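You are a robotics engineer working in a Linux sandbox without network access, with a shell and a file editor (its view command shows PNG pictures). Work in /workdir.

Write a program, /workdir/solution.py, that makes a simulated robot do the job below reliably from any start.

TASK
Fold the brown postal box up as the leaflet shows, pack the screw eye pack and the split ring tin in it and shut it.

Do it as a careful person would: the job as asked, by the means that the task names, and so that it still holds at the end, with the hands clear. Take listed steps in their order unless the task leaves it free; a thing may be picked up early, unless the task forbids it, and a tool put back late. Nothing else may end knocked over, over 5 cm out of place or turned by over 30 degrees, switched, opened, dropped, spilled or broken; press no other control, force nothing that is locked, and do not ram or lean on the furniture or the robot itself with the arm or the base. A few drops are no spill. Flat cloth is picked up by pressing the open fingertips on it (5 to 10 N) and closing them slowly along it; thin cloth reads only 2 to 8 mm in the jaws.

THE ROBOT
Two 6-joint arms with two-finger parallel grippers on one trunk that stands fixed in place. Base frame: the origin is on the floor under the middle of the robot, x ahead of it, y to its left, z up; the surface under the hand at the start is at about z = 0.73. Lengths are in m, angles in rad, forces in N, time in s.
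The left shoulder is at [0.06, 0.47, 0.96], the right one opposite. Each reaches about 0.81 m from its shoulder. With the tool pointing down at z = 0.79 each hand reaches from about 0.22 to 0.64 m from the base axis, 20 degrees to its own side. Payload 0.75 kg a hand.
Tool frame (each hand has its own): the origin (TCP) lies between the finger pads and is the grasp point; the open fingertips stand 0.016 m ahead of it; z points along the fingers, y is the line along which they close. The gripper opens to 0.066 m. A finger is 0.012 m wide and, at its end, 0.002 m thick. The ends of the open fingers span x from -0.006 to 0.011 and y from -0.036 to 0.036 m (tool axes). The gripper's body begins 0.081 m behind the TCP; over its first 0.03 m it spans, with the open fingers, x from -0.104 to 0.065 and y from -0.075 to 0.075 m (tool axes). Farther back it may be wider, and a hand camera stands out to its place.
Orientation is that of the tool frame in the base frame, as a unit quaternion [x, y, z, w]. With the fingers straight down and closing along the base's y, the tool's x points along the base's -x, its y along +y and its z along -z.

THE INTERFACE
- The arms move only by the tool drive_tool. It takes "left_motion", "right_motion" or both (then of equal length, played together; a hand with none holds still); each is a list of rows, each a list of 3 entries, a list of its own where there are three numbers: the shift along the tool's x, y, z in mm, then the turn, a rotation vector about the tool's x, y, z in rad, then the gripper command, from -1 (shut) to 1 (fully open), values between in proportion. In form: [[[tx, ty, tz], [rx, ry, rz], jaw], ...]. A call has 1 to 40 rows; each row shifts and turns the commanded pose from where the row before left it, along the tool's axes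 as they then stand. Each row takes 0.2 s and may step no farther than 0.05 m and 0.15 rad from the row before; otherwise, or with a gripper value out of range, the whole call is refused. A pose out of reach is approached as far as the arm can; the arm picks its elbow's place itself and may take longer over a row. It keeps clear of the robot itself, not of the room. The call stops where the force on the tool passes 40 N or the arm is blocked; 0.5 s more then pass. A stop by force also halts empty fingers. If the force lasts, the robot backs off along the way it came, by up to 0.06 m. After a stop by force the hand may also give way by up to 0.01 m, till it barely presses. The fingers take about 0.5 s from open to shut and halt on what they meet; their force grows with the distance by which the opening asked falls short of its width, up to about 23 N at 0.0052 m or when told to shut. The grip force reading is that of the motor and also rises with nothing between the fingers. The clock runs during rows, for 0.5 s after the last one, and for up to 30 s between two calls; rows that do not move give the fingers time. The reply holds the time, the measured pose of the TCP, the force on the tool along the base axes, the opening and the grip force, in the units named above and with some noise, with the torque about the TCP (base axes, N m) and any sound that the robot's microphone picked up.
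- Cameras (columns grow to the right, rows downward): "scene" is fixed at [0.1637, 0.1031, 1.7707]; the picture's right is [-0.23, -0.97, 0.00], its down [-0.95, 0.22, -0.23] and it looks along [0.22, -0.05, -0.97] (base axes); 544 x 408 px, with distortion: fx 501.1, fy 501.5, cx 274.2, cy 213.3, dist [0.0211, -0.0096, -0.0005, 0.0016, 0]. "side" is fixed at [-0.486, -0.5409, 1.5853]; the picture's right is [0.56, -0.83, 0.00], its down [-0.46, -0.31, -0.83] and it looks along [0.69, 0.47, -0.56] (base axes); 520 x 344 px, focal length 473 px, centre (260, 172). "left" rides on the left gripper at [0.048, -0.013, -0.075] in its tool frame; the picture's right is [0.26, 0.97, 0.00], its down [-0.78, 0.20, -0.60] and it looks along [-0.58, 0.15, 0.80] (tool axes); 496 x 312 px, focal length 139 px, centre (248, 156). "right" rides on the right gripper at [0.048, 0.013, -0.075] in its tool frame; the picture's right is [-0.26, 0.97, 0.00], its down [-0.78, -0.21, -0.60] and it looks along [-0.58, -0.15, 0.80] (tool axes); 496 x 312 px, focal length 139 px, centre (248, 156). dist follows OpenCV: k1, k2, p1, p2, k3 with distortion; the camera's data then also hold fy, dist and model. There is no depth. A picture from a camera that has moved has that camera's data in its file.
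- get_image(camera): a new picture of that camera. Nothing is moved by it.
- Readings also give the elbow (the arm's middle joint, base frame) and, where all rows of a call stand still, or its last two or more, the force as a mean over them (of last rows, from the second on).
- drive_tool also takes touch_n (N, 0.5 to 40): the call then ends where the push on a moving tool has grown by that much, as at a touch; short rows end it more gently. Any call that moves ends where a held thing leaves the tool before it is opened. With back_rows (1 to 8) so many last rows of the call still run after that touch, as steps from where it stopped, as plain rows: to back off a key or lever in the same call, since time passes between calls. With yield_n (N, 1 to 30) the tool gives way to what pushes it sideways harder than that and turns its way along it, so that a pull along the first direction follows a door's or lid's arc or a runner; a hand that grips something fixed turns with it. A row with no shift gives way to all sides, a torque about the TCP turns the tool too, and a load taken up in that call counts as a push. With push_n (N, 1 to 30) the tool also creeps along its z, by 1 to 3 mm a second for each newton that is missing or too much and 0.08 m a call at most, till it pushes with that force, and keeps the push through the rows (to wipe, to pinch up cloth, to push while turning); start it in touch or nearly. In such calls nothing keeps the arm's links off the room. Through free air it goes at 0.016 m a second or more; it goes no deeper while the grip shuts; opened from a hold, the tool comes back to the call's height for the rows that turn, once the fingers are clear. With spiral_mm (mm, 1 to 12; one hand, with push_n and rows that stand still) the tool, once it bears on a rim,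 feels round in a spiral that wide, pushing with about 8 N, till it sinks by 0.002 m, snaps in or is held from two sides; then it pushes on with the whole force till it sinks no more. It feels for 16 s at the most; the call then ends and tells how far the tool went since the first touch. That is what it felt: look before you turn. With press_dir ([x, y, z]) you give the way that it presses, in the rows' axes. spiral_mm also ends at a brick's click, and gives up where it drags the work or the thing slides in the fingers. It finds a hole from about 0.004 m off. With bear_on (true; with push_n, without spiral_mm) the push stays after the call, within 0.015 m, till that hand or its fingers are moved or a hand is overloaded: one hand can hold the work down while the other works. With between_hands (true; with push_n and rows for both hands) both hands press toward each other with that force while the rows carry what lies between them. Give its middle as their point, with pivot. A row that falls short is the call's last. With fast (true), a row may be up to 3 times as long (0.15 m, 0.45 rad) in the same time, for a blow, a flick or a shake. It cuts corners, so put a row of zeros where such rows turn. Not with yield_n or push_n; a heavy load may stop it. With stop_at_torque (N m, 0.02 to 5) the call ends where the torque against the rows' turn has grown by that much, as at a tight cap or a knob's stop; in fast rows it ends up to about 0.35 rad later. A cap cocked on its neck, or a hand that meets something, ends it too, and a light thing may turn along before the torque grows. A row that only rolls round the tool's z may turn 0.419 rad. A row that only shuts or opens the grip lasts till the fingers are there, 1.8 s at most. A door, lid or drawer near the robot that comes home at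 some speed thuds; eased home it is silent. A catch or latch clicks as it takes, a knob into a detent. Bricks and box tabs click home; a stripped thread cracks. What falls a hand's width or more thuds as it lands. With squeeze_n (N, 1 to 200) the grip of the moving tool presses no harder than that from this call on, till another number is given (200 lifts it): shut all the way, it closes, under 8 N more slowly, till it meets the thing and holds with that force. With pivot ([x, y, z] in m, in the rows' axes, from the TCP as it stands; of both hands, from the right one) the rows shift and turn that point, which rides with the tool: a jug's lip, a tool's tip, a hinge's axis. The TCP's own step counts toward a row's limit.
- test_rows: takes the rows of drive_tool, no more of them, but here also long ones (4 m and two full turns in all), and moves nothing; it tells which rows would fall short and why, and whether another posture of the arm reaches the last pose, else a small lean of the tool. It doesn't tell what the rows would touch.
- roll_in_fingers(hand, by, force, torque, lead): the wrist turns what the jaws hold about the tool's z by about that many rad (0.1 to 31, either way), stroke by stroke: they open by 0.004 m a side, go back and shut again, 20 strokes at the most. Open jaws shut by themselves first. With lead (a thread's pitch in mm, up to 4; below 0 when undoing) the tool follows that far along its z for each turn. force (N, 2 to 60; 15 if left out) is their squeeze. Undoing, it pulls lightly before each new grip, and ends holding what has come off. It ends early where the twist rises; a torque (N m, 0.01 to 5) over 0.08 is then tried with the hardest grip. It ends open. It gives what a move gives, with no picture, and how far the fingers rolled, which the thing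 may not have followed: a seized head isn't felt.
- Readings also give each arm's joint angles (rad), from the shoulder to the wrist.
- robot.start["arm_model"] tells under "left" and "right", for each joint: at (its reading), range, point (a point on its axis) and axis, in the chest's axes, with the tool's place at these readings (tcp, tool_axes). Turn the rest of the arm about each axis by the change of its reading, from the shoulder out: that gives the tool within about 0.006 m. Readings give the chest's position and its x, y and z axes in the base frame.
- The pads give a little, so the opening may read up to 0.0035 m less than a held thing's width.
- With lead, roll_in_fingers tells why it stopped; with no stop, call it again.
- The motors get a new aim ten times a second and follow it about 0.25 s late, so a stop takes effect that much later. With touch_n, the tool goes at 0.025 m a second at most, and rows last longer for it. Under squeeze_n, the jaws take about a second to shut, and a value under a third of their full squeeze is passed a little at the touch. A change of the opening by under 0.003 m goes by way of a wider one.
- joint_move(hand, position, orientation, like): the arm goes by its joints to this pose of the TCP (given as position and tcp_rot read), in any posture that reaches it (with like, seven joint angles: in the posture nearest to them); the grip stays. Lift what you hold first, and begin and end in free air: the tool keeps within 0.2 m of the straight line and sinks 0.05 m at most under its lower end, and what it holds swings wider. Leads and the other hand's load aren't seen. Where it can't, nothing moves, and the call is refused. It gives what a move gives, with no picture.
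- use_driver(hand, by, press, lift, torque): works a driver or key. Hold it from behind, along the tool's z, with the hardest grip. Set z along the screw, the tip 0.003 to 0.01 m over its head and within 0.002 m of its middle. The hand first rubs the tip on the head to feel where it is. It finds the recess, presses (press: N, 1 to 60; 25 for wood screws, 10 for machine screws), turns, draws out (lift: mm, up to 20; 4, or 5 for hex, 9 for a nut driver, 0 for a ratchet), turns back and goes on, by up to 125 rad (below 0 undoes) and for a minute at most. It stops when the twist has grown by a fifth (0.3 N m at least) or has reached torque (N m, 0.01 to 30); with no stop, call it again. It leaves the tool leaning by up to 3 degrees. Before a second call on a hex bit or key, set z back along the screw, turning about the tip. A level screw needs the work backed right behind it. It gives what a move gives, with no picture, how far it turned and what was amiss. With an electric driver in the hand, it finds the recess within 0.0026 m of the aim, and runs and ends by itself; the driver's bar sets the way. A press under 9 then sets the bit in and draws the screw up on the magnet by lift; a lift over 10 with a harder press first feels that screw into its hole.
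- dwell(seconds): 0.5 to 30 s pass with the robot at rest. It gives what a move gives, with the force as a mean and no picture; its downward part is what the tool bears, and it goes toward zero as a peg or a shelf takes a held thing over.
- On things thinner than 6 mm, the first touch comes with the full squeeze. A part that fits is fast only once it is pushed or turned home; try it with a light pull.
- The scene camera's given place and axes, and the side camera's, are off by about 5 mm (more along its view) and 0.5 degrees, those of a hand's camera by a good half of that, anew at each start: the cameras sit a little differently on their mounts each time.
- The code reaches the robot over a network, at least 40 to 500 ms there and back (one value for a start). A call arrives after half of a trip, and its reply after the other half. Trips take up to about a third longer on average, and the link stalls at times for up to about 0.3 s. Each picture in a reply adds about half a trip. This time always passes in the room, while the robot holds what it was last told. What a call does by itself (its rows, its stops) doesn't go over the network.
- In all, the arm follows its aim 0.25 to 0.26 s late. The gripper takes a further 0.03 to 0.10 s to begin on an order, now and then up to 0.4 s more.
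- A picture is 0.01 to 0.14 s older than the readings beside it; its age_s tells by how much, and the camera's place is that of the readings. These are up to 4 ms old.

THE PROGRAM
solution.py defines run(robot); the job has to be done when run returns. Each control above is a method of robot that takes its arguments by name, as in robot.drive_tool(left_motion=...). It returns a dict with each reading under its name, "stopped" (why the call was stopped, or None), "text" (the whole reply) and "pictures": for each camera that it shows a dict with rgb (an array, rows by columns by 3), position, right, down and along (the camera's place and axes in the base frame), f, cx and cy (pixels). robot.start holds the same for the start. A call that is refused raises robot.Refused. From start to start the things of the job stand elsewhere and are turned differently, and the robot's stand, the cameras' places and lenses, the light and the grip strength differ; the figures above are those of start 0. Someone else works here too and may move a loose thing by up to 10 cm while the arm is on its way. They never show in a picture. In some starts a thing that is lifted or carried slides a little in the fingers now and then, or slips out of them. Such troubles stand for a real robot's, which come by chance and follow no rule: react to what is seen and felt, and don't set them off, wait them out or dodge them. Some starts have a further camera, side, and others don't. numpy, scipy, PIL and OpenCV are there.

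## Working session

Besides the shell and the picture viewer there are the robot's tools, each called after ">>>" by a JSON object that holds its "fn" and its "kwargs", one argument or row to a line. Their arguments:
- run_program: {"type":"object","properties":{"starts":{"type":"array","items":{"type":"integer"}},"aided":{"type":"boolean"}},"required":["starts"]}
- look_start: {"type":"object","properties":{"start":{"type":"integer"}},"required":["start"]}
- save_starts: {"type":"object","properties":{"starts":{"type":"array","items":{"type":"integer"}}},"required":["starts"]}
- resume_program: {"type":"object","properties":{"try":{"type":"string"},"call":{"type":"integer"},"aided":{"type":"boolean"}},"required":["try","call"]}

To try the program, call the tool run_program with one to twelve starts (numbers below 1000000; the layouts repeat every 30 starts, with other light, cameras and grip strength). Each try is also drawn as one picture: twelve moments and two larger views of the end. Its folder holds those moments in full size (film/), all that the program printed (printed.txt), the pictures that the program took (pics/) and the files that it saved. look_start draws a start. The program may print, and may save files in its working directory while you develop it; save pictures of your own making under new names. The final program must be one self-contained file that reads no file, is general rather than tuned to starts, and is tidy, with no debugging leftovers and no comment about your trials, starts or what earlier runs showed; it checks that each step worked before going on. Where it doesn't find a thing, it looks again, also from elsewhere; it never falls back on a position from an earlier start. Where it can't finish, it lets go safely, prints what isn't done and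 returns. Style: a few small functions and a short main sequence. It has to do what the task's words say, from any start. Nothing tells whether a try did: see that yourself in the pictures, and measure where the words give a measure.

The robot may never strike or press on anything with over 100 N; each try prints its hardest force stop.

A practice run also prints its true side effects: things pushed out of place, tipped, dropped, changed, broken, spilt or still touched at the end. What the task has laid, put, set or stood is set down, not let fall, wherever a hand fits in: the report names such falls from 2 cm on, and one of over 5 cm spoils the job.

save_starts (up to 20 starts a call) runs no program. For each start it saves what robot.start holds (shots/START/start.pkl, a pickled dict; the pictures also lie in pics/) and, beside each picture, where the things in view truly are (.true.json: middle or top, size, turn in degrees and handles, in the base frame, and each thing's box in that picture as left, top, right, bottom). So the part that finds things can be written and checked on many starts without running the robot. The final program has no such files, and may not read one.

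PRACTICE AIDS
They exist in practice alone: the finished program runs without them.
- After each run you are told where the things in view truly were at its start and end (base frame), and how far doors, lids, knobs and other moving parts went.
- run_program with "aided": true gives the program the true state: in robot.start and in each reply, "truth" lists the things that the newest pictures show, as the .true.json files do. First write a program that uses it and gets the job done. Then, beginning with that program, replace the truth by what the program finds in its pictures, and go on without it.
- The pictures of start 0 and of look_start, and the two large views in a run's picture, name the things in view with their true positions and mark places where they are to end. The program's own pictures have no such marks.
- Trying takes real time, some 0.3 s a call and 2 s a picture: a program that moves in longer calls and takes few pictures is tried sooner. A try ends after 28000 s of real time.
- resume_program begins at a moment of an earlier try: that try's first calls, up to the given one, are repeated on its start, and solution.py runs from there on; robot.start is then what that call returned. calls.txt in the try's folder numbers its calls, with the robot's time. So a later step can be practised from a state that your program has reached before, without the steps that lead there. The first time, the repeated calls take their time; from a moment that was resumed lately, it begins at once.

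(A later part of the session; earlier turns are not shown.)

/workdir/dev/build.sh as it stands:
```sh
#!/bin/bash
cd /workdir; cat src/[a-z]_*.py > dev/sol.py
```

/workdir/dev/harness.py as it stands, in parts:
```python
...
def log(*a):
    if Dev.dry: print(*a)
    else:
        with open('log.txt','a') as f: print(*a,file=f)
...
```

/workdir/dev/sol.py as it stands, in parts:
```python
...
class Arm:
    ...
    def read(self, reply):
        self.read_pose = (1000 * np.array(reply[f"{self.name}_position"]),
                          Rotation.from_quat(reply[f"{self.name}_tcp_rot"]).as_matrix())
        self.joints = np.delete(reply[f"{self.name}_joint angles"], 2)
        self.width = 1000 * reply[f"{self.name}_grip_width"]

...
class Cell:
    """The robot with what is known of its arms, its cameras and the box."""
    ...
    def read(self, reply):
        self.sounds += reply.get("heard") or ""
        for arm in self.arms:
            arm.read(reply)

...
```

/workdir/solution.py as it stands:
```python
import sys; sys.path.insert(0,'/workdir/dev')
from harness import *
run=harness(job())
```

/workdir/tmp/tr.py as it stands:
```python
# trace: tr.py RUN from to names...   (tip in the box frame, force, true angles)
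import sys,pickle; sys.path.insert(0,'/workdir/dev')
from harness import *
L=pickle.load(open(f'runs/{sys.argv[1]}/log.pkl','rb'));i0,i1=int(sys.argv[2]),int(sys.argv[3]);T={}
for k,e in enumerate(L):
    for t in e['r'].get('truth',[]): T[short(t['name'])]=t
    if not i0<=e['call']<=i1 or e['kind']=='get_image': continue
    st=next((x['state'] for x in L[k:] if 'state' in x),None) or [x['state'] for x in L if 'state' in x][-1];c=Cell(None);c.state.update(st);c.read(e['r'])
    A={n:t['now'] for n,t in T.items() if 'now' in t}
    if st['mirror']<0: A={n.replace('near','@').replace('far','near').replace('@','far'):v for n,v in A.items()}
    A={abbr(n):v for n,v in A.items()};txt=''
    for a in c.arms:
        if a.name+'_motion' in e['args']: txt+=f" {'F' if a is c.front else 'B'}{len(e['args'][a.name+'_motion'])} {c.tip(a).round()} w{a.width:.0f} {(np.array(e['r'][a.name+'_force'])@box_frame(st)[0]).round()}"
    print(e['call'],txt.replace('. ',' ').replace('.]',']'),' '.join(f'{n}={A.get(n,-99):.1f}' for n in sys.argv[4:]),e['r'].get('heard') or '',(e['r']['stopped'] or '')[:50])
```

View /workdir/tmp/m.png

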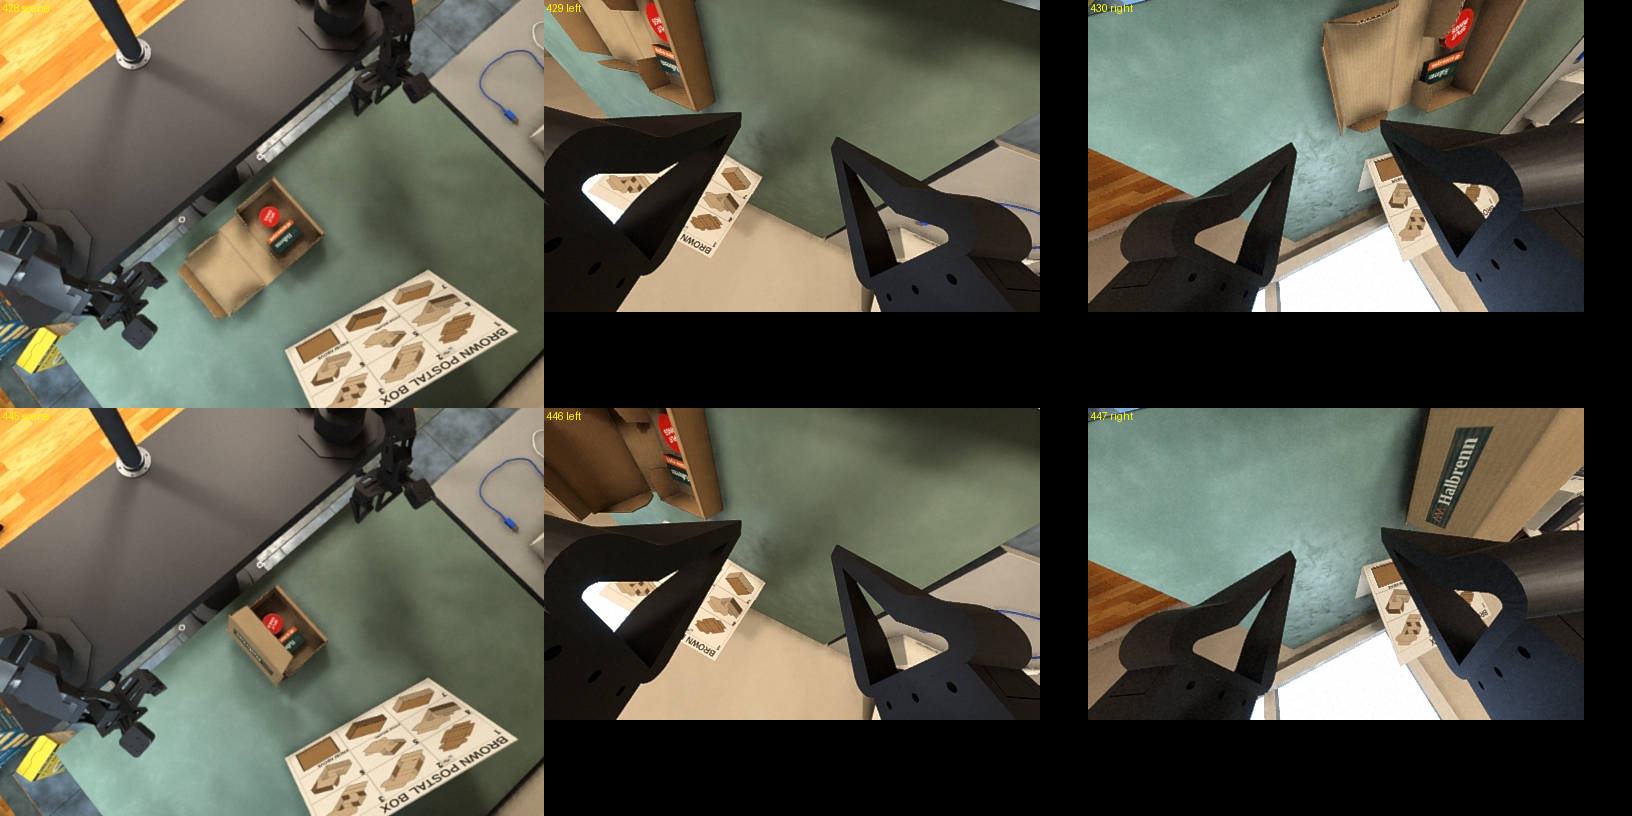

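```bash
cd /workdir; python3 - <<'E'
import re
s=open('tmp/tr.py').read()
s=s.replace("c=Cell(None);c.state.update(st);c.read(e['r'])","c=Cell(type('R',(),{'start':e['r']}));c.state.update(st);c.read(e['r'])")
open('tmp/tr.py','w').write(s)
E
python3 tmp/tr.py 058_start11 256 285 bw lid; python3 tmp/tr.py 058_start25 430 477 bw lid flap nearwing farwing; for s in 3 8 21; do echo; python3 - <<E
import re
t=open('runs/058_start$s/log.txt').read()
print(t[t.index('[7]'):])
E
done
```

```text
256  F12 [38 97 24] w0 [-1  3  3] B12 [ 40 328  19] w0 [-1 -1  4] bw=-0.1 lid=0.1  
257  F16 [ 13 -20   5] w0 [-8  9 -5] B16 [ 21 224   7] w0 [7 8 3] bw=-0.1 lid=0.1  
258  F6 [ 13 -14 102] w0 [ 0 -0 -6] B6 [ 22 226 102] w0 [ 1  1 -5] bw=-0.1 lid=0.1  
259  F4 [ 18 -12 135] w0 [-0 -1 -6] bw=-0.1 lid=0.1  
260  B4 [ 19 228 132] w0 [-0 -1 -6] bw=-0.1 lid=0.1  
261  B7 [ 91 435 188] w66 [-7 -4  1] bw=-0.1 lid=0.1  
262  F6 [  91 -195  189] w66 [-7  3  1] bw=-0.1 lid=0.1  
266  F10 [14  3 24] w0 [-2  2  2] B10 [ 39 236  18] w0 [3 3 3] bw=-0.1 lid=0.1  
267  F8 [ 16 -19   5] w0 [-8 10 -6] B8 [ 16 227   5] w0 [8 7 4] bw=-0.1 lid=0.1  
268  F6 [ 15 -16 103] w0 [ 1  1 -6] B6 [ 17 228 103] w0 [-0 -1 -5] bw=-0.1 lid=0.1  
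269  F4 [ 17 -14 134] w0 [-1 -1 -6] bw=-0.1 lid=0.1  
270  B4 [ 18 229 131] w0 [-0  0 -6] bw=-0.1 lid=0.1  
271  B7 [ 92 433 188] w66 [-7 -4  1] bw=-0.1 lid=0.1  
272  F6 [  89 -192  188] w66 [-5  3  0] bw=-0.1 lid=0.1  
276  F10 [13  3 22] w0 [-2  1  4] B10 [ 34 231  20] w0 [ 0 -1  4] bw=-0.1 lid=0.1  
277  F8 [ 16 -19   5] w0 [-8  9 -6] B8 [ 17 227   5] w0 [9 7 3] bw=-0.1 lid=0.0  
278  F6 [ 14 -15 102] w0 [ 0 -2 -5] B6 [ 19 228 103] w0 [-0  0 -6] bw=-0.1 lid=0.0  
279  F4 [ 17 -13 133] w0 [ 0 -0 -5] bw=-0.1 lid=0.0  
280  B4 [ 19 230 133] w0 [ 0 -0 -6] bw=-0.1 lid=0.0  
281  B7 [ 92 433 189] w66 [-6 -4  1] bw=-0.1 lid=0.0  
282  F6 [  89 -194  189] w66 [-6  3  2] bw=-0.1 lid=0.0  
431  F24 [  3 -58  64] w23 [ 3 -3 22] bw=-0.0 lid=-0.0 flap=65.5 nearwing=94.9 farwing=98.7  
432  B40 [ -1 141 158] w0 [4 6 2] bw=-0.0 lid=48.5 flap=70.0 nearwing=94.9 farwing=98.7  
433  B1 [ -0 142 157] w0 [6 6 1] bw=-0.0 lid=49.2 flap=71.3 nearwing=94.9 farwing=98.7  
434  B9 [ -4 263  13] w0 [6 1 4] bw=-0.0 lid=15.7 flap=66.4 nearwing=94.9 farwing=98.7  
435  B23 [-8 40 93] w64 [ 5  9 22] bw=84.6 lid=61.9 flap=66.4 nearwing=92.0 farwing=97.0  
436  F15 [  2 -64 134] w23 [ 6 -7  2] bw=85.9 lid=73.4 flap=56.8 nearwing=91.9 farwing=96.8  
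437  F8 [  5 -37 104] w23 [ 6 -6  3] bw=86.9 lid=81.2 flap=56.8 nearwing=91.8 farwing=96.5  
438  F8 [  3 -43  71] w23 [ 0 -0  7] B8 [-8 31 86] w64 [11 14 33] bw=90.6 lid=86.6 flap=22.5 nearwing=91.8 farwing=96.3  
439  F7 [ -1 -99 106] w23 [-7  5 -6] bw=90.6 lid=86.5 flap=23.2 nearwing=91.8 farwing=96.3  
440  B6 [-9 28 88] w66 [1 2 2] bw=90.6 lid=85.0 flap=37.5 nearwing=91.8 farwing=96.3  stopped in row 3 (right hand): the force on the to
441  F4 [ -2 -98 133] w31 [-0 -0 -6] bw=90.5 lid=84.7 flap=40.6 nearwing=91.8 farwing=96.3  
442  B4 [-12  27 139] w66 [-1 -0 -6] bw=69.5 lid=54.1 flap=43.6 nearwing=91.8 farwing=96.3  
443  B8 [ 45 313 189] w66 [-6 -3 -0] bw=69.5 lid=50.3 flap=44.1 nearwing=91.8 farwing=96.3  
444  F13 [  47 -312  189] w66 [-8  3 -1] bw=50.2 lid=50.3 flap=44.1 nearwing=91.8 farwing=96.3  
448  F24 [ -1 -64  62] w23 [-1 -1 11] bw=50.2 lid=50.3 flap=44.1 nearwing=91.8 farwing=96.3  
449  B40 [  1 138 167] w0 [5 4 0] bw=50.2 lid=50.2 flap=44.1 nearwing=91.8 farwing=96.3  
450  B1 [  1 138 167] w0 [ 2  2 -1] bw=50.2 lid=50.2 flap=44.1 nearwing=91.8 farwing=96.3  
451  B9 [ -5 262  21] w0 [6 0 5] bw=50.2 lid=50.2 flap=44.1 nearwing=91.8 farwing=96.3  
452  B23 [-24  49 118] w66 [-3 -1  1] bw=66.7 lid=55.1 flap=44.1 nearwing=90.8 farwing=96.5  stopped in row 23 (right hand): the force on the t
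453  F5 [-21 -78 134] w31 [-0 -0 -7] bw=66.8 lid=54.9 flap=44.1 nearwing=90.8 farwing=96.5  
454  B8 [ 49 321 188] w66 [-6 -3 -1] bw=66.8 lid=50.3 flap=44.2 nearwing=90.8 farwing=96.5  
455  F13 [  51 -307  189] w66 [-7  3 -2] bw=50.4 lid=50.3 flap=44.2 nearwing=90.8 farwing=96.5  
459  F24 [  1 -64  61] w23 [-1  0 12] bw=50.4 lid=50.3 flap=44.2 nearwing=90.8 farwing=96.5  
460  B40 [  3 139 165] w0 [4 3 1] bw=50.4 lid=50.3 flap=44.2 nearwing=90.8 farwing=96.5  
461  B1 [  3 139 165] w0 [5 3 1] bw=50.4 lid=50.3 flap=44.2 nearwing=90.8 farwing=96.5  
462  B9 [ -5 262  21] w0 [5 1 5] bw=50.3 lid=50.3 flap=44.2 nearwing=90.8 farwing=96.5  
463  B23 [-27  55 110] w66 [ 8 18 25] bw=66.7 lid=55.4 flap=44.2 nearwing=88.4 farwing=96.7  
464  F15 [ -1 -64 145] w23 [ 7 -7  1] bw=66.8 lid=54.8 flap=44.4 nearwing=87.5 farwing=97.2  
465  F8 [ -2 -42 115] w23 [ 6 -8  3] bw=65.6 lid=55.0 flap=39.6 nearwing=87.5 farwing=97.2  
466  F8 [  2 -44  78] w23 [-2  1  3] B8 [-3 41 66] w66 [6 5 7] bw=65.3 lid=55.4 flap=42.5 nearwing=87.5 farwing=97.2  
467  F7 [ -3 -99 115] w23 [-7  6 -5] bw=65.4 lid=55.3 flap=42.5 nearwing=87.5 farwing=97.2  
468  B6 [-3 43 49] w66 [3 4 6] bw=63.4 lid=56.6 flap=42.8 nearwing=87.5 farwing=97.2  
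469  B4 [-2 47 40] w66 [-0  2  4] bw=62.9 lid=56.8 flap=42.8 nearwing=87.5 farwing=97.2  
470  bw=62.9 lid=56.8 flap=42.8 nearwing=87.5 farwing=97.2  
471  B16 [ -2 102 151] w66 [-8 -5 -5] bw=62.9 lid=50.6 flap=42.8 nearwing=87.5 farwing=97.2  
472  F4 [  -2 -102  135] w32 [ 0  1 -7] bw=62.9 lid=50.6 flap=42.8 nearwing=87.5 farwing=97.2  
473  B7 [ 93 328 192] w66 [-6 -3 -1] bw=62.9 lid=50.6 flap=42.8 nearwing=87.5 farwing=97.2  
474  F13 [  51 -295  189] w66 [-7  3 -1] bw=62.9 lid=50.6 flap=42.8 nearwing=87.5 farwing=97.2  

[7] roll the front wall over
  look 227 [385.  22. 180.] off [1.  0.2 0. ] fw=0/0
  look 233 [385.  22. 180.] off [ 0.9 -0.2 -0.1] fw=0/1
  look 239 [385.  22. 180.] off [ 0.9  0.7 -0.2] fw=1/1
  look 245 [385.  20. 180.] off [ 1.2 -0.5 -0.1] fw=0/1
  look 251 [385.  21. 180.] off [ 1.5 -0.2 -0. ] fw=1/0
  look 257 [385.  21. 180.] off [ 1.2  0.4 -0.2] fw=1/4 wt=-1/-1 iw=-1/-3
  TROUBLE the front wall does not come off the table
[7] roll the front wall over
  look 264 [386.  20. 180.] off [ 0.5 -0.   0. ] fw=23/24
  ! 270 None ['heard: click, click']
  look 278 [387.  19. 179.] off [ 0.8  0.7 -0.2] fw=90/90 wt=81/85 iw=98/95 nfe=90 ffe=90
MARK 8 call 278 t 634
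[8] lock the front wall's tabs
  look 284 [390.  18. 179.] off [ 0.9  1.5 -0.1] wt=90 iw=89
MARK 9 call 284 t 648
[9] fold up the near wing
  look 294 [410. 106. 179.] off [ 0.5  0.8 -0.1] 
  look 304 [409. 121. 180.] off [ 0.5  1.  -0.8] 
  look 311 [404. 124. 183.] off [ 0.5  1.2 -0.3] nearwing=8/8
  look 325 [408. 125. 183.] off [ 1.3  1.1 -0.5] nearwing=95/96
MARK 10 call 325 t 736
[10] fold up the far wing
  look 335 [386. 111. 181.] off [ 0.8  1.3 -0.2] 
  look 342 [383. 110. 181.] off [ 0.1  1.2 -0.6] farwing=34/25
  look 356 [384. 110. 181.] off [0.1 0.7 0.1] farwing=97/96
MARK 11 call 356 t 808
[11] fold up the flap
  look 363 [383. 110. 181.] off [ 0.3  1.2 -0.2] flap=22/18
  look 377 [383. 110. 181.] off [ 0.3  0.8 -0.3] flap=64/62
MARK 12 call 377 t 866
[12] pack the screw eye pack
  look 387 [370.  12. 180.] off [1.6 1.7 0.1] 
  look 397 [364.   3. 180.] off [ 1.2  2.3 -0.5] 
  locate 405 screw eye pack [418.6 477.  180. ] [ 422.  479.    8. -178.    0.]
  pick 409 w 47.5 tip [418.8 478.8   2.2] [ 422.  478.    9. -179.    0.]
  locate 418 screw eye pack [399.   -5.1  92. ] [395.  -5.  11.  91.   0.]
  look 423 [367.   3. 179.] off [ 0.5  1.8 -0.3] 
MARK 13 call 423 t 984
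[13] pack the split ring tin
  locate 427 split ring tin [ 269.  -452.6    0. ] [ 265. -452.    8.  176.    0.]
  look 438 [366.   3. 179.] off [ 0.4  1.8 -0.3] 
  TROUBLE the fingers missed the split ring tin
[13] pack the split ring tin
  locate 442 split ring tin [ 360.7 -413.9    0. ] [ 356. -415.    8.  177.    0.]
  pick 446 w 52.5 tip [ 362.8 -417.6    5. ] [ 356. -418.    8.  178.    0.]
  locate 455 split ring tin [335.6  -6.9   0. ] [ 332.   -7.   11. -103.    0.]
  look 460 [367.   3. 179.] off [ 1.   1.9 -0.3] 
MARK 14 call 460 t 1038
[14] shut the lid
  look 479 [368.   0. 179.] off [ 2.8 -0.8  0.5] bw=88/89 lid=95/91 flap=85/88 nbe=90 fbe=90
MARK 15 call 479 t 1094
END bw=88 fbe=90 ffe=90 fs=90 farwing=95 flap=85 fw=90 iw=90 lid=95 nbe=90 nfe=90 ns=90 nearwing=94 wt=90


[7] roll the front wall over
  look 217 [389.  19. 178.] off [ 2.9 -3.3 -0.4] fw=0/1 iw=2
  look 223 [389.  18. 178.] off [ 3.1 -3.1 -0.4] fw=23/23 ns=89
  ! 231 None ['heard: click, click']
  look 239 [390.  17. 178.] off [ 3.2 -2.   0.3] fw=90/90 wt=80/85 iw=99/95 nfe=90 ffe=90
MARK 8 call 239 t 562
[8] lock the front wall's tabs
  look 245 [390.  17. 178.] off [ 2.8 -1.9  0.3] wt=90 iw=89
MARK 9 call 245 t 577
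[9] fold up the near wing
  look 255 [413. 111. 179.] off [ 2.4 -2.3  0.3] 
  look 265 [411. 120. 180.] off [ 2.6 -2.8  0.3] 
  look 272 [408. 122. 183.] off [ 3.6 -3.5  0.1] nearwing=1/-0
  look 278 [404. 123. 185.] off [ 3.  -3.6  0.6] nearwing=26/27
  look 292 [403. 121. 185.] off [ 3.2 -2.7 -0.2] nearwing=96/96
MARK 10 call 292 t 677
[10] fold up the far wing
  look 302 [386. 111. 182.] off [ 2.2 -2.3 -0. ] 
  look 309 [384. 108. 181.] off [ 2.9 -3.1 -0.3] farwing=28/24
  look 323 [384. 108. 181.] off [ 3.4 -2.3 -0.4] farwing=96/96
MARK 11 call 323 t 751
[11] fold up the flap
  look 330 [383. 109. 182.] off [ 2.9 -3.4 -0. ] flap=9/7
  look 336 [383. 110. 182.] off [ 3.6 -2.2 -0.4] flap=30/-7
  look 342 [383. 110. 182.] off [ 3.6 -2.3 -0.3] flap=34/-10
  look 348 [383. 110. 182.] off [ 3.7 -2.3 -0.3] flap=35/-12
  look 354 [383. 110. 182.] off [ 4.1 -2.5 -0.4] flap=36/-13
  look 361 [382. 110. 182.] off [ 3.4 -2.2 -0.2] flap=36/33
  TROUBLE the flap does not come off the table
[11] fold up the flap
  look 376 [382. 110. 182.] off [ 3.3 -2.  -0.2] flap=65/62
MARK 12 call 376 t 882
[12] pack the screw eye pack
  look 386 [368.  12. 181.] off [ 3.3 -1.5  0.3] 
  look 396 [365.   0. 179.] off [ 2.6 -1.8  0.7] 
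  locate 408 screw eye pack [422.3 480.    0. ] [416. 483.   8.   2.   0.]
  pick 412 w 48.4 tip [422.7 481.1   2.7] [416. 484.   9.   2.   0.]
  locate 421 screw eye pack [396.   -1.1 276. ] [392.   3.  11. -85.   0.]
  look 426 [365.   1. 179.] off [ 3.4 -0.7  0.8] 
MARK 13 call 426 t 1018
[13] pack the split ring tin
  locate 430 split ring tin [ 490.2 -412.8    0. ] [ 485. -409.    8.  -39.    0.]
  look 441 [365.   2. 179.] off [ 3.5 -0.4  0.8] 
  TROUBLE the fingers missed the split ring tin
[13] pack the split ring tin
  locate 445 split ring tin [ 557.2 -357.4    0. ] [ 554. -353.    8.  -36.    0.]
  pick 449 w 52.7 tip [ 555.2 -355.3    4.1] [ 554. -353.    9.  -36.    0.]
  locate 458 split ring tin [330.5  -2.9   0. ] [326.  -1.  11.  41.   0.]
  look 463 [366.   2. 179.] off [ 3.6 -0.4  0.8] 
MARK 14 call 463 t 1074
[14] shut the lid
  look 482 [366.   1. 179.] off [ 3.3 -2.2 -0.2] bw=88/89 lid=95/91 flap=85/88 nbe=90 fbe=90
MARK 15 call 482 t 1131
END bw=88 fbe=90 ffe=90 fs=90 farwing=96 flap=85 fw=90 iw=90 lid=95 nbe=90 nfe=90 ns=90 nearwing=95 wt=90


[7] roll the front wall over
  look 217 [387.  20. 180.] off [-3.6 -5.2  0.3] fw=0/3
  look 223 [387.  20. 180.] off [-4.  -5.1  0.3] fw=23/27
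  ! 229 None ['heard: click, click']
  look 237 [387.  17. 179.] off [-5.9 -3.6  0.2] fw=90/90 wt=81/85 iw=99/95 fs=90 ffe=90
MARK 8 call 237 t 498
[8] lock the front wall's tabs
  look 243 [384.  18. 179.] off [-6.1 -3.4  0.9] wt=90 iw=89
MARK 9 call 243 t 512
[9] fold up the near wing
  look 253 [412. 109. 180.] off [-3.3 -3.9  0.3] 
  look 263 [410. 119. 180.] off [-3.4 -3.7  0.8] 
  look 270 [404. 121. 184.] off [-4.1 -4.   1.2] nearwing=0/-2
  look 276 [399. 121. 187.] off [-4.4 -3.3  0.9] nearwing=4/2
  look 282 [395. 121. 190.] off [-4.8 -3.6  0.4] nearwing=26/19
  look 296 [394. 120. 189.] off [-4.8 -3.9  0.8] nearwing=96/96
MARK 10 call 296 t 612
[10] fold up the far wing
  look 306 [388. 112. 185.] off [-4.8 -3.1  1. ] 
  look 316 [384. 110. 183.] off [-5.  -2.8  1.3] 
  look 323 [382. 108. 182.] off [-4.7 -2.9  0.8] farwing=14/7
  look 329 [383. 108. 182.] off [-4.2 -2.9  1. ] farwing=38/38
  look 343 [383. 108. 182.] off [-4.3 -3.3  0.8] farwing=96/96
MARK 11 call 343 t 704
[11] fold up the flap
  look 350 [382. 109. 183.] off [-4.2 -2.8  1.2] flap=0/8
  look 356 [381. 110. 183.] off [-4.1 -2.7  0.7] flap=0/6
  look 362 [380. 110. 184.] off [-3.9 -3.5  0.4] flap=7/9
  look 376 [378. 112. 184.] off [-5.3 -2.7  0.7] flap=61/62
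MARK 12 call 376 t 778
[12] pack the screw eye pack
  look 386 [368.   9. 181.] off [-6.3 -2.9  0.7] 
  look 396 [364.   0. 180.] off [-5.5 -3.8  1. ] 
  locate 400 screw eye pack [410.9 408.4  88. ] [415. 415.   8.  89.   0.]
  pick 404 w 47.1 tip [413.8 406.3   3.3] [415. 415.   9.  89.   0.]
  locate 417 screw eye pack [395.7  -3.2  92. ] [398.   3.  11.  91.   0.]
  look 422 [363.   1. 180.] off [-5.9 -2.5  1. ] 
MARK 13 call 422 t 889
[13] pack the split ring tin
  locate 426 split ring tin [ 420.6 -483.4    0. ] [ 432. -477.    8.  147.    0.]
  pick 430 w 52.5 tip [ 423.9 -481.     4.5] [ 432. -477.    8.  147.    0.]
  locate 439 split ring tin [329.1  -8.9   0. ] [ 335.   -5.   11. -122.    0.]
  look 444 [363.   1. 180.] off [-5.9 -2.6  1.1] 
MARK 14 call 444 t 920
[14] shut the lid
  look 462 [364.  -0. 180.] off [-5.5 -4.   0.9] bw=88/89 lid=95/91 flap=85/88 nbe=90 fbe=90
MARK 15 call 462 t 972
END bw=88 fbe=90 ffe=90 fs=90 farwing=94 flap=85 fw=90 iw=90 lid=95 nbe=90 nfe=90 ns=91 nearwing=95 wt=90
```

```bash
cd /workdir; python3 tmp/tr.py 058_start3 461 476 bw lid flap nearwing farwing; echo; python3 tmp/tr.py 058_start8 464 479 bw lid flap nearwing farwing; echo; python3 tmp/tr.py 058_start21 445 459 bw lid flap nearwing farwing
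```

```text
461  F24 [  2 -62  63] w22 [ 4 -3 22] bw=0.0 lid=-0.0 flap=63.2 nearwing=95.0 farwing=96.5  
462  B40 [ -2 144 160] w0 [5 7 1] bw=0.0 lid=37.9 flap=81.6 nearwing=94.9 farwing=96.5  
463  B1 [ -2 142 160] w0 [-2  2  3] bw=0.0 lid=38.5 flap=81.6 nearwing=94.9 farwing=96.5  
464  B9 [ -3 267  14] w0 [ 6 -1  5] bw=0.0 lid=13.0 flap=64.0 nearwing=94.9 farwing=96.5  
465  B23 [ 0 51 70] w66 [5 6 5] bw=90.4 lid=52.5 flap=62.9 nearwing=94.9 farwing=96.4  
466  F15 [ -0 -68 131] w23 [ 7 -6  2] bw=90.4 lid=53.5 flap=62.9 nearwing=94.9 farwing=96.4  
467  F8 [ -0 -46 102] w23 [  5 -10   6] bw=90.0 lid=54.8 flap=105.3 nearwing=94.9 farwing=96.4  
468  F8 [ -1 -51  65] w23 [ 3 -6  6] B8 [-0 47 53] w66 [ 5  7 10] bw=87.2 lid=76.0 flap=106.8 nearwing=94.9 farwing=96.4  
469  F7 [  -1 -102  103] w23 [-6  5 -5] bw=86.5 lid=76.7 flap=96.0 nearwing=94.9 farwing=96.4  
470  B6 [-0 45 38] w66 [-1 -2  3] bw=87.9 lid=92.1 flap=87.7 nearwing=94.1 farwing=95.4  
471  B4 [ 2 46 36] w66 [ 2 -0  7] bw=88.0 lid=95.1 flap=84.7 nearwing=94.1 farwing=95.3  
472  bw=88.0 lid=95.0 flap=84.8 nearwing=94.1 farwing=95.3  
473  B16 [ -2 107 140] w66 [-7 -5 -5] bw=88.0 lid=95.0 flap=84.8 nearwing=94.1 farwing=95.3  
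474  F4 [   1 -104  122] w31 [ 2  0 -7] bw=88.0 lid=95.0 flap=84.8 nearwing=94.1 farwing=95.3  
475  B6 [ 44 321 183] w66 [-6 -3 -1] bw=88.0 lid=95.0 flap=84.8 nearwing=94.1 farwing=95.3  
476  F13 [  56 -311  183] w64 [-6  3 -1] bw=88.0 lid=95.0 flap=84.8 nearwing=94.1 farwing=95.3  

464  F24 [  0 -64  63] w23 [ 2 -2 21] bw=0.0 lid=-0.0 flap=64.3 nearwing=95.4 farwing=96.3  
465  B40 [  3 142 160] w0 [6 6 2] bw=0.0 lid=39.4 flap=75.0 nearwing=95.3 farwing=96.3  
466  B1 [  3 142 161] w0 [6 5 1] bw=0.0 lid=39.2 flap=74.9 nearwing=95.3 farwing=96.3  
467  B9 [  1 267  14] w0 [ 5 -0  6] bw=0.0 lid=16.2 flap=65.2 nearwing=95.3 farwing=96.3  
468  B23 [ 4 53 71] w66 [1 5 5] bw=90.4 lid=51.5 flap=64.2 nearwing=95.3 farwing=96.3  
469  F15 [ -1 -67 133] w24 [ 7 -7  2] bw=90.4 lid=52.2 flap=64.2 nearwing=95.3 farwing=96.3  
470  F8 [ -1 -46 104] w24 [  7 -10   3] bw=90.4 lid=52.5 flap=103.6 nearwing=95.3 farwing=96.3  
471  F8 [ -1 -53  66] w24 [ 6 -7  4] B8 [ 4 47 53] w66 [6 6 8] bw=88.9 lid=74.2 flap=107.0 nearwing=95.3 farwing=96.3  
472  F7 [  -3 -103  106] w24 [-6  5 -6] bw=88.6 lid=75.4 flap=98.3 nearwing=95.3 farwing=96.3  
473  B6 [ 4 47 37] w66 [1 1 4] bw=88.0 lid=94.2 flap=85.6 nearwing=94.9 farwing=95.7  
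474  B4 [ 4 47 37] w66 [-2 -2  9] bw=88.0 lid=94.8 flap=85.1 nearwing=94.8 farwing=95.6  
475  bw=88.0 lid=95.0 flap=84.8 nearwing=94.8 farwing=95.6  
476  B16 [  2 107 140] w66 [-7 -6 -5] bw=88.0 lid=95.0 flap=84.8 nearwing=94.8 farwing=95.6  
477  F4 [  -0 -104  125] w32 [ 1 -0 -7] bw=88.0 lid=95.0 flap=84.8 nearwing=94.8 farwing=95.6  
478  B6 [ 48 318 184] w66 [-5 -4 -1] bw=88.0 lid=95.0 flap=84.8 nearwing=94.8 farwing=95.6  
479  F13 [  53 -312  184] w64 [-6  3 -1] bw=88.0 lid=95.0 flap=84.8 nearwing=94.8 farwing=95.6  

445  F24 [  2 -62  64] w23 [ 6 -7 22] bw=-0.0 lid=0.0 flap=60.6 nearwing=95.9 farwing=95.4  
446  B40 [ -1 145 159] w0 [6 7 2] bw=-0.0 lid=36.3 flap=74.7 nearwing=95.9 farwing=95.4  
447  B9 [ -1 267  13] w0 [ 6 -0  5] bw=-0.0 lid=14.5 flap=61.6 nearwing=95.9 farwing=95.4  
448  B23 [ 0 54 69] w66 [3 5 6] bw=90.4 lid=51.9 flap=60.5 nearwing=95.9 farwing=95.4  
449  F15 [  2 -65 133] w23 [ 7 -6  2] bw=90.4 lid=52.8 flap=60.4 nearwing=95.9 farwing=95.4  
450  F8 [  1 -45 104] w23 [  6 -10   5] bw=90.2 lid=53.8 flap=107.4 nearwing=95.9 farwing=95.4  
451  F8 [  1 -52  63] w23 [-1 -3  4] B8 [-0 49 52] w66 [5 7 8] bw=86.7 lid=77.8 flap=108.6 nearwing=95.9 farwing=95.4  
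452  F7 [  -0 -102  105] w23 [-7  5 -6] bw=86.8 lid=77.7 flap=96.0 nearwing=95.9 farwing=95.4  
453  B6 [-1 45 39] w66 [-3 -1  6] bw=87.9 lid=92.5 flap=87.4 nearwing=95.3 farwing=94.6  
454  B4 [-0 47 36] w66 [-2 -1  9] bw=88.0 lid=95.0 flap=84.8 nearwing=95.1 farwing=94.5  
455  bw=88.0 lid=95.1 flap=84.7 nearwing=95.1 farwing=94.5  
456  B16 [  0 106 140] w66 [-7 -6 -5] bw=88.0 lid=95.0 flap=84.8 nearwing=95.1 farwing=94.5  
457  F4 [   2 -103  124] w31 [ 1  0 -7] bw=88.0 lid=95.0 flap=84.8 nearwing=95.1 farwing=94.5  
458  B6 [ 46 316 183] w66 [-5 -4 -0] bw=88.0 lid=95.0 flap=84.8 nearwing=95.1 farwing=94.5  
459  F13 [  50 -311  183] w66 [-6  3 -2] bw=88.0 lid=95.0 flap=84.8 nearwing=95.1 farwing=94.5  
```

```bash
cd /workdir; cat dev/dry.py; cat dev/rolltest.py; ls tmp/*.py dev/
```

```text
# kinematics-only stand-in for the robot: catches unreachable poses, typos and clashes before a real try
import sys,os; sys.path.insert(0,'/workdir/dev'); os.system('/workdir/dev/build.sh')
import harness,pickle,json,traceback
from sol import *
from scipy.spatial import cKDTree
def boxpts(x0,x1,y0,y1,z0,z1,d=8):
    g=np.stack(np.meshgrid(*[np.linspace(a,b,max(2,int((b-a)/d)+1)) for a,b in((x0,x1),(y0,y1),(z0,z1))]),-1).reshape(-1,3)
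    return g[(np.isclose(g,[x0,y0,z0])|np.isclose(g,[x1,y1,z1])).any(1)]
BODY=np.vstack([boxpts(-22,22,-80,80,-108,-75),boxpts(25,65,-25,25,-100,-72),boxpts(-105,-60,-22,22,-127,-85),boxpts(-60,30,-30,30,-200,-108)])
def fingers(w):
    P=[]
    for z,x0,x1,t in [(z,*[np.interp(z,[-75,-50,-35,16],v) for v in([-25,-25,-19,-2],[28,28,19,8],[24,24,21,2])]) for z in np.arange(-74,17,5.)]:
        for s in(1,-1): P+=[[x,s*(w/2+y),z] for x,y in[(x,0) for x in np.linspace(x0,x1,5)]+[(x,t) for x in np.linspace(x0*.5,x1,4)]]
    return np.array(P)
def surface(state):
    out={}
    for n,(R,t) in panel_poses(state).items():
        r=PANELS[n].rim;c=r.mean(0);out[n]=np.vstack([c+(r-c)*k+[0,0,1.5] for k in np.arange(.1,1.01,.1)])@R.T+t
    return out
class Dry:
    Refused=RuntimeError
    def __init__(s,start):
        s.start=pickle.load(open(f'/workdir/shots/{start}/start.pkl','rb'));s.t=0;s.pics=s.start['pictures'];s.warn={};s.told=None
        tr=json.load(open(f'/workdir/shots/{start}/pics/000_scene.true.json'));s.tr=tr if isinstance(tr,list) else tr.get('things',tr)
        b=[t for t in s.tr if t['name']=='brown postal box'][0];s.true=new_state();s.true['place']=np.r_[np.array(b['centre'][:2])*1000,b['yaw']];s.start['truth']=s.tr
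    def attach(s,c):
        s.c=c;s.q={a.name:a.joints if a.joints is not None else np.delete(s.start[a.name+'_joint angles'],2) for a in c.arms}
        s.told={a.name:a.told for a in c.arms};s.j={a.name:a.aim.jaw if a.aim else 1 for a in c.arms};s.cal=bool(c.state['place'].any())
    def reply(s):
        r=dict(stopped=None,text='',time=s.t,pictures={},heard='click')
        for h in SIDE:
            p,R=forward(SIDE[h],s.q[h]);r.update({h+'_position':p/1000,h+'_tcp_rot':Rotation.from_matrix(R).as_quat(),h+'_joint angles':np.insert(s.q[h],2,0),h+'_grip_width':.033*(s.j[h]+1),h+'_force':[0,0,0],h+'_grasp_force':0})
        return r
    def note(s,kind,v,lim):
        if v<lim:
            fr=[f for f in traceback.extract_stack() if f.name not in('move','call','drive_tool','note','check','<module>','run')]
            k=('/'.join(f'{f.name}:{f.lineno}' for f in fr[-2:]),kind);s.warn[k]=min(s.warn.get(k,1e9),v)
    def check(s,moving,surf):
        P={}
        for a in s.c.arms:
            h=a.name;p,R,pts,_=chain(a.side,s.q[h]+a.offsets());f=fingers(33*(s.j[h]+1));L=np.vstack([BODY,f]);W=L@R.T+p
            arm=np.linspace(pts[2],pts[3],12);P[h]=(W,arm)
            if h not in moving: continue
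            far=W[L[:,2]<-12]
            s.note(h+' table',far[:,2].min()-TABLE,6)
            s.note(h+' plate',np.maximum(W[:,0]-165,np.maximum(W[:,2]-835,800-W[:,2])).min(),24)
            s.note(h+' leaflet',(550+(W[:,2]-TABLE)*.6-W[:,0]).min(),0)
            s.note(h+' q5x100',100*abs(s.q[h][4]),22);s.note(h+' limit',100*min((s.q[h]-LIMITS[0]).min(),(LIMITS[1]-s.q[h]).min()),8)
            for n,t in surf.items(): s.note(h+' '+n,t.query(far,distance_upper_bound=10)[0].min(),4)
        (A,a),(B,b)=P.values();tb=cKDTree(B)
        s.note('hands',min(tb.query(A,distance_upper_bound=40)[0].min(),tb.query(a)[0].min()-35,cKDTree(A).query(b)[0].min()-35),18)
    def drive_tool(s,**k):
        M={h:k[h+'_motion'] for h in SIDE if h+'_motion' in k};n=len(next(iter(M.values())));assert all(len(m)==n for m in M.values()) and 1<=n<=40
        surf={n:cKDTree(p) for n,p in surface(s.c.state).items() if p[:,2].max()>TABLE+8}
        for i in range(n):
            for h,m in M.items():
                t,v,j=m[i];assert np.linalg.norm(t)<=50 and np.linalg.norm(v)<=.15 and abs(j)<=1,(t,v,j)
                p,R=s.told[h];s.told[h]=(p+R@t,R@rot(v));s.j[h]=j
                try: q=inverse(SIDE[h],*s.told[h])
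                except Failed: s.note(h+' UNREACHABLE',0,1);continue
                s.note(h+' jointjump',-100*abs(q-s.q[h]).max(),-35)
                s.q[h]=q+np.clip(s.q[h]-q,*friction_band(SIDE[h],q))
            s.check(M,surf)
        s.t+=.9+.2*n;return s.reply()
    def joint_move(s,hand,position,orientation,like=None):
        s.told[hand]=(1000*np.array(position),Rotation.from_quat(orientation).as_matrix());s.q[hand]=inverse(SIDE[hand],*s.told[hand]);s.t+=3;return s.reply()
    def dwell(s,seconds): s.t+=seconds;return s.reply()
    def get_image(s,camera):
        pic=dict(s.pics[camera]);pic.pop('dist',None);st=s.c.state if s.cal else s.true
        m=silhouette(make_view(camera,pic,s.q.get(camera)),st)[...,None];s.t+=.5
        pic['rgb']=cv2.GaussianBlur(m*np.float32([170,130,90])+(1-m)*np.float32([70,110,95]),(0,0),.8)
        return dict(pictures={camera:pic},text='')
if __name__=='__main__':
    d=Dry(int(sys.argv[1]) if len(sys.argv)>1 else 21);harness.Dev.dry=True
    import sol;sol.give=lambda *a:np.zeros(6)
    def mark(s,n): d.cal=True
    sol.holds=lambda *a:True
    where={t['name']:np.r_[np.array(t['centre'][:2])*1000,t['yaw']] for cam in('scene','left','right') for t in json.load(open(f'/workdir/shots/{sys.argv[1]}/pics/000_{cam}.true.json'))['things'] if 'yaw' in t and 'centre' in t}
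    sol.PACK=sol.PACK._replace(find=lambda v,s:(1,where['screw eye pack']));sol.TIN=sol.TIN._replace(find=lambda v,s:(1,where['split ring tin']))
    _carry=sol.carry
    def carry(c,item,place,goal,h,line=None): _carry(c,item,place,goal,h,line);where[item.name]=np.r_[goal[:2],line if line is not None else 0]
    sol.carry=carry
    harness.Dev.mark=mark;harness.Dev.save=lambda s:None
    os.makedirs('/tmp/dry',exist_ok=True);os.chdir('/tmp/dry')
    import runpy,io,contextlib
    b=io.StringIO();g=runpy.run_path('/workdir/solution.py')
    try:
        with contextlib.redirect_stdout(b): g['run'](d)
        print('dry ok',round(d.t),'s')
        if 'Failed' in b.getvalue() or 'TROUBLE' in b.getvalue() or 'Error' in b.getvalue() or len(sys.argv)>2: print(b.getvalue()[-1500:])
    except Exception: print(b.getvalue()[-400:]);print(traceback.format_exc()[-1100:])
    by={}
    for (w,k),v in d.warn.items(): by.setdefault(w,[]).append(f'{k} {v:.0f}')
    for w,v in by.items(): print(' ',w,'; '.join(v))
from harness import *
def A(c,*names):
    a={abbr(n):v for n,v in c.tangles().items()};return ' '.join(f'{n}={a.get(n,-99):.1f}' for n in names)
def tr(c,tag,arm=None,names=('fw','wt','iw')):
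    arm=arm or c.front;fr=box_frame(c.state)[0];e=(arm.pose()[0]-arm.aim.p)@fr
    print(tag,'e',e.round().astype(int),f'w{arm.width:.0f}/{33*(arm.aim.jaw+1):.0f}',c.force(arm).round().astype(int),A(c,*names),c.sounds)
def prep(c,lean=0):
    hold(c, c.back, stance(0, -1.05, level(120)), (0, 35), 24)
    loosen(c, c.front, Flap("front wall", 0, 123, 190, lean, -Y, 18))
    c.mark('flicked')
def approach(c,keys):
    back=-25*keys[0].R[:,2]@box_frame(c.state)[0]
    c.move({c.front:[shifted(c,keys[0],back+70*Z),shifted(c,keys[0],back,20)]})
def whole(c):
    prep(c);F=c.front;e=c.state['front wall']
    keys=roll_keys(c,.85*e,.37*e);approach(c,keys)
    c.move({F:keys+keys[-1:]});tr(c,f'down z{c.tip(F)[2]:.0f}')
    slide_down(c,F);tr(c,f'slid z{c.tip(F)[2]:.0f}');c.mark('slid')
    finish(c)
def finish(c):
    F=c.front
    c.move({F:[pinch_key(c,w,-1) for w in (26,18,10,0,0,0)]},squeeze_n=200)
    tr(c,'pinch');c.mark('pinch')
    c.move({F:[pinch_key(c,0,16)]*3});tr(c,'push')
    c.move({F:[pinch_key(c,0,16)]*4},squeeze_n=12);tr(c,'soft')
    c.move({F:[pinch_key(c,14,8)]*3});tr(c,'14')
    c.move({F:[pinch_key(c,26)]*3});tr(c,'26')
    lift_off(c,F);tr(c,'off');c.mark('off')
    if c.sounds.count('click')<2: press_ridge(c,F,24);tr(c,'ridge')
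tmp/ap.py
tmp/ba.py
tmp/cal.py
tmp/cal2.py
tmp/close046.py
tmp/dl.py
tmp/es.py
tmp/fing.py
tmp/fric.py
tmp/fric2.py
tmp/fz.py
tmp/g_roll_old.py
tmp/gr.py
tmp/it.py
tmp/it2.py
tmp/it3.py
tmp/it4.py
tmp/jo.py
tmp/kp.py
tmp/lay.py
tmp/lf.py
tmp/mkset.py
tmp/mont.py
tmp/ov.py
tmp/p1.py
tmp/p2.py
tmp/p3.py
tmp/p4.py
tmp/p5.py
tmp/p6.py
tmp/p7.py
tmp/pic.py
tmp/q.py
tmp/rect.py
tmp/rk.py
tmp/rp.py
tmp/t_find.py
tmp/t_leaf.py
tmp/t_leaf2.py
tmp/tr.py

dev/:
__pycache__
build.sh
ctl.py
dry.py
flat.py
harness.py
lib.py
plan.py
rec.py
rolltest.py
sol.py
stage.py
```

```bash
cd /workdir; python3 tmp/tr.py 058_start3 220 264 fw wt iw; echo; python3 tmp/tr.py 058_start25 211 241 fw wt iw; cat tmp/mkset.py tmp/ap.py
```

```text
221  B35 [-1 37  5] w0 [ 3  4 27] fw=0.0 wt=-0.1 iw=0.1  
222  F13 [   5 -164   11] w66 [ 1 -2  6] fw=0.0 wt=-0.1 iw=0.1  
223  F10 [   3 -158   11] w66 [  4 -10   2] fw=0.0 wt=-0.1 iw=0.1  
224  F4 [   4 -157   18] w66 [-2 -7 -6] fw=2.3 wt=1.1 iw=0.9  
225  F9 [  2 -86 167] w66 [ 1  0 -6] fw=0.1 wt=-0.1 iw=0.9  
228  F11 [   1 -166   11] w66 [-1  1  5] fw=0.0 wt=-0.1 iw=0.1  
229  F9 [   4 -158   11] w66 [  8 -14  10] fw=0.0 wt=-0.1 iw=-0.0  
230  F4 [   4 -157   20] w66 [-1 -7 -7] fw=2.6 wt=1.6 iw=1.3  
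231  F9 [  0 -86 164] w66 [ 1  0 -6] fw=0.1 wt=-0.0 iw=1.3  
234  F11 [   1 -169   11] w66 [ 3 -2  7] fw=0.1 wt=-0.0 iw=0.2  
235  F9 [   1 -157   12] w66 [  5 -13   6] fw=0.0 wt=-0.0 iw=0.1  
236  F4 [   1 -157   19] w66 [-2 -8 -7] fw=2.6 wt=1.4 iw=1.1  
237  F9 [ -0 -87 167] w66 [-0 -1 -6] fw=0.6 wt=-0.7 iw=1.1  
240  F11 [   0 -167   12] w66 [-1  1  4] fw=0.6 wt=-0.7 iw=-0.4  
241  F10 [   3 -158   11] w66 [  5 -12   8] fw=0.6 wt=-0.8 iw=-0.6  
242  F4 [   3 -157   20] w66 [-0 -8 -6] fw=3.4 wt=1.0 iw=0.7  
243  F9 [  0 -85 166] w66 [-0 -0 -6] fw=0.1 wt=-0.0 iw=0.7  
246  F11 [  -0 -168   12] w66 [-1  0  4] fw=0.1 wt=-0.0 iw=0.2  
247  F9 [   2 -158   11] w66 [  5 -12  10] fw=0.2 wt=-0.1 iw=0.0  
248  F4 [   2 -158   18] w66 [-1 -9 -8] fw=3.5 wt=0.4 iw=0.2  
249  F9 [ -1 -85 167] w66 [ 1  0 -6] fw=1.2 wt=-1.0 iw=0.2  
252  B11 [  1  34 132] w0 [-2 -1 -5] fw=1.2 wt=-1.0 iw=-0.7  
253  B22 [ 69 337 184] w66 [-7 -5  0] fw=1.2 wt=-1.0 iw=-0.7  
254  F6 [  71 -293  185] w66 [-6  5 -0] fw=1.2 wt=-1.0 iw=-0.7  
258  B35 [-1 37  4] w0 [ 1  0 21] fw=1.2 wt=-1.0 iw=-0.7  
259  F13 [   1 -164   12] w66 [-0 -0  4] fw=1.2 wt=-1.0 iw=-0.7  
260  F10 [   3 -157   11] w66 [  7 -13   5] fw=1.4 wt=-1.2 iw=-1.0  
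261  F4 [   3 -156   21] w66 [  1 -10  -7] fw=4.7 wt=0.3 iw=0.1  
262  F9 [  0 -85 165] w66 [ 1  0 -5] fw=22.7 wt=0.0 iw=0.3  

211  B35 [-1 34  6] w0 [ 2  1 23] fw=0.0 wt=-0.0 iw=0.0  
212  F13 [   1 -163   13] w66 [-1  1  4] fw=0.0 wt=-0.0 iw=0.0  
213  F10 [   4 -157    9] w66 [  5 -13   3] fw=-0.0 wt=-0.0 iw=0.0  
214  F4 [   2 -156   20] w66 [-3 -7 -7] fw=2.7 wt=2.4 iw=2.1  
215  F9 [ -1 -86 166] w66 [ 0 -1 -5] fw=0.2 wt=0.2 iw=2.1  
218  F11 [  -2 -165   13] w66 [-2  1  3] fw=0.2 wt=0.2 iw=0.3  
219  F10 [   4 -157    9] w66 [  7 -12   4] fw=-0.0 wt=0.0 iw=-0.0  
220  F4 [   1 -155   21] w66 [-5 -5 -6] fw=2.5 wt=2.7 iw=2.5  
221  F9 [ -1 -87 166] w66 [ 1 -0 -7] fw=0.2 wt=0.8 iw=2.5  
224  F11 [  -1 -165   14] w66 [-1  1  4] fw=0.2 wt=0.8 iw=0.9  
225  F9 [   4 -156    9] w66 [  7 -12   5] fw=-0.0 wt=0.1 iw=0.3  
226  F4 [   3 -155   19] w66 [ 0 -8 -7] fw=2.9 wt=2.2 iw=1.9  
227  F9 [  0 -85 166] w66 [ 0 -1 -6] fw=0.3 wt=-0.1 iw=1.9  
230  F11 [  -1 -166   13] w66 [-0  1  4] fw=0.3 wt=-0.1 iw=-0.1  
231  F10 [   4 -157    9] w66 [  7 -12   4] fw=0.1 wt=-0.1 iw=-0.1  
232  F4 [   3 -156   19] w66 [-2 -8 -7] fw=2.5 wt=2.2 iw=1.9  
233  F9 [  1 -87 165] w66 [ 0 -1 -5] fw=-0.0 wt=0.5 iw=1.9  
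236  F11 [  -2 -165   12] w66 [-2  1  4] fw=-0.0 wt=0.5 iw=0.7  
237  F9 [   4 -157    9] w66 [  4 -10   4] fw=-0.0 wt=0.4 iw=0.5  
238  F4 [   4 -156   19] w66 [-2 -8 -6] fw=2.8 wt=2.3 iw=1.9  
239  F9 [  2 -84 166] w66 [ 2  0 -5] fw=23.7 wt=0.1 iw=0.3  
# dataset of looks with truth from batch runs: mkset.py 047 048 ...
import sys,pickle,glob,copy,re; sys.path.insert(0,'/workdir/dev')
from harness import *
out=[];AB={abbr(n):n for n in PANELS}
for r in sorted(f for a in sys.argv[1:] for f in glob.glob(f'runs/{a}*/log.pkl')):
    L={e['call']:e for e in pickle.load(open(r,'rb'))};step=None
    TT={};T={}
    for k,e in L.items():
        for t in e['r'].get('truth',[]): T[short(t['name'])]=t
        TT[k]=dict(T)
    for line in open(r.replace('log.pkl','log.txt')):
        if line[0]=='[': step=int(line[1:line.index(']')])
        m=re.match(r'  look (?:FAILED )?(\d+)',line)
        if not m: continue
        k=int(m[1]);tri=[L[k]]
        while tri[0]['args']['camera']!='scene': tri.insert(0,L[tri[0]['call']-1])
        T=TT[k];st=tri[0]['state'];A={n:t['now'] for n,t in T.items() if 'now' in t}
        if st['mirror']<0: A={n.replace('near','@').replace('far','near').replace('@','far'):v for n,v in A.items()}
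        cr=tri[0].get('creases') or [AB[a] for a in re.findall(r'(\w+)=-?\d+/',line)]
        P=[(e['args']['camera'],e['r']['pictures'][e['args']['camera']],e['joints'].get(e['args']['camera'])) for e in tri]
        out.append(dict(run=r[5:-8],call=k,step=step,state=st,A=A,pics=P,creases=list(cr),place=np.r_[np.array(T['box']['centre'][:2])*1000,T['box']['yaw']]))
pickle.dump(out,open('tmp/set.pkl','wb'));print(len(out))
import sys,pickle,copy,time; sys.path.insert(0,'/workdir/dev')
from harness import *
S=pickle.load(open('tmp/set.pkl','rb'));rng=np.random.default_rng(0);kick=float(sys.argv[1])
for o in S:
    if not o['creases']: continue
    st=copy.deepcopy(o['state']);V=[make_view(*p) for p in o['pics']];names=o['creases']
    V=[v for v in V if v.name=='scene' or tool_pose(v,st)[0][2]>TABLE+45]
    for n in PANELS:
        if n.endswith(' ear') and st[n]==0 and st[PANELS[n].parent]>60: st[n]=-28
    prior=[st[k] for k in names]
    st['place']=st['place']+kick*np.r_[polar(rng.uniform(0,360)),rng.uniform(-.15,.15)]
    t=time.time();n=observe(V,st,names);d=o['place']-st['place'];d[2]=(d[2]+180)%360-180
    print(o['run'],o['call'],len(V),n,d,' '.join(f"{k}:{o['A'][k]:.0f}/{st[k]:.0f}" for k in names),np.array(prior),f'{time.time()-t:.1f}s')
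```

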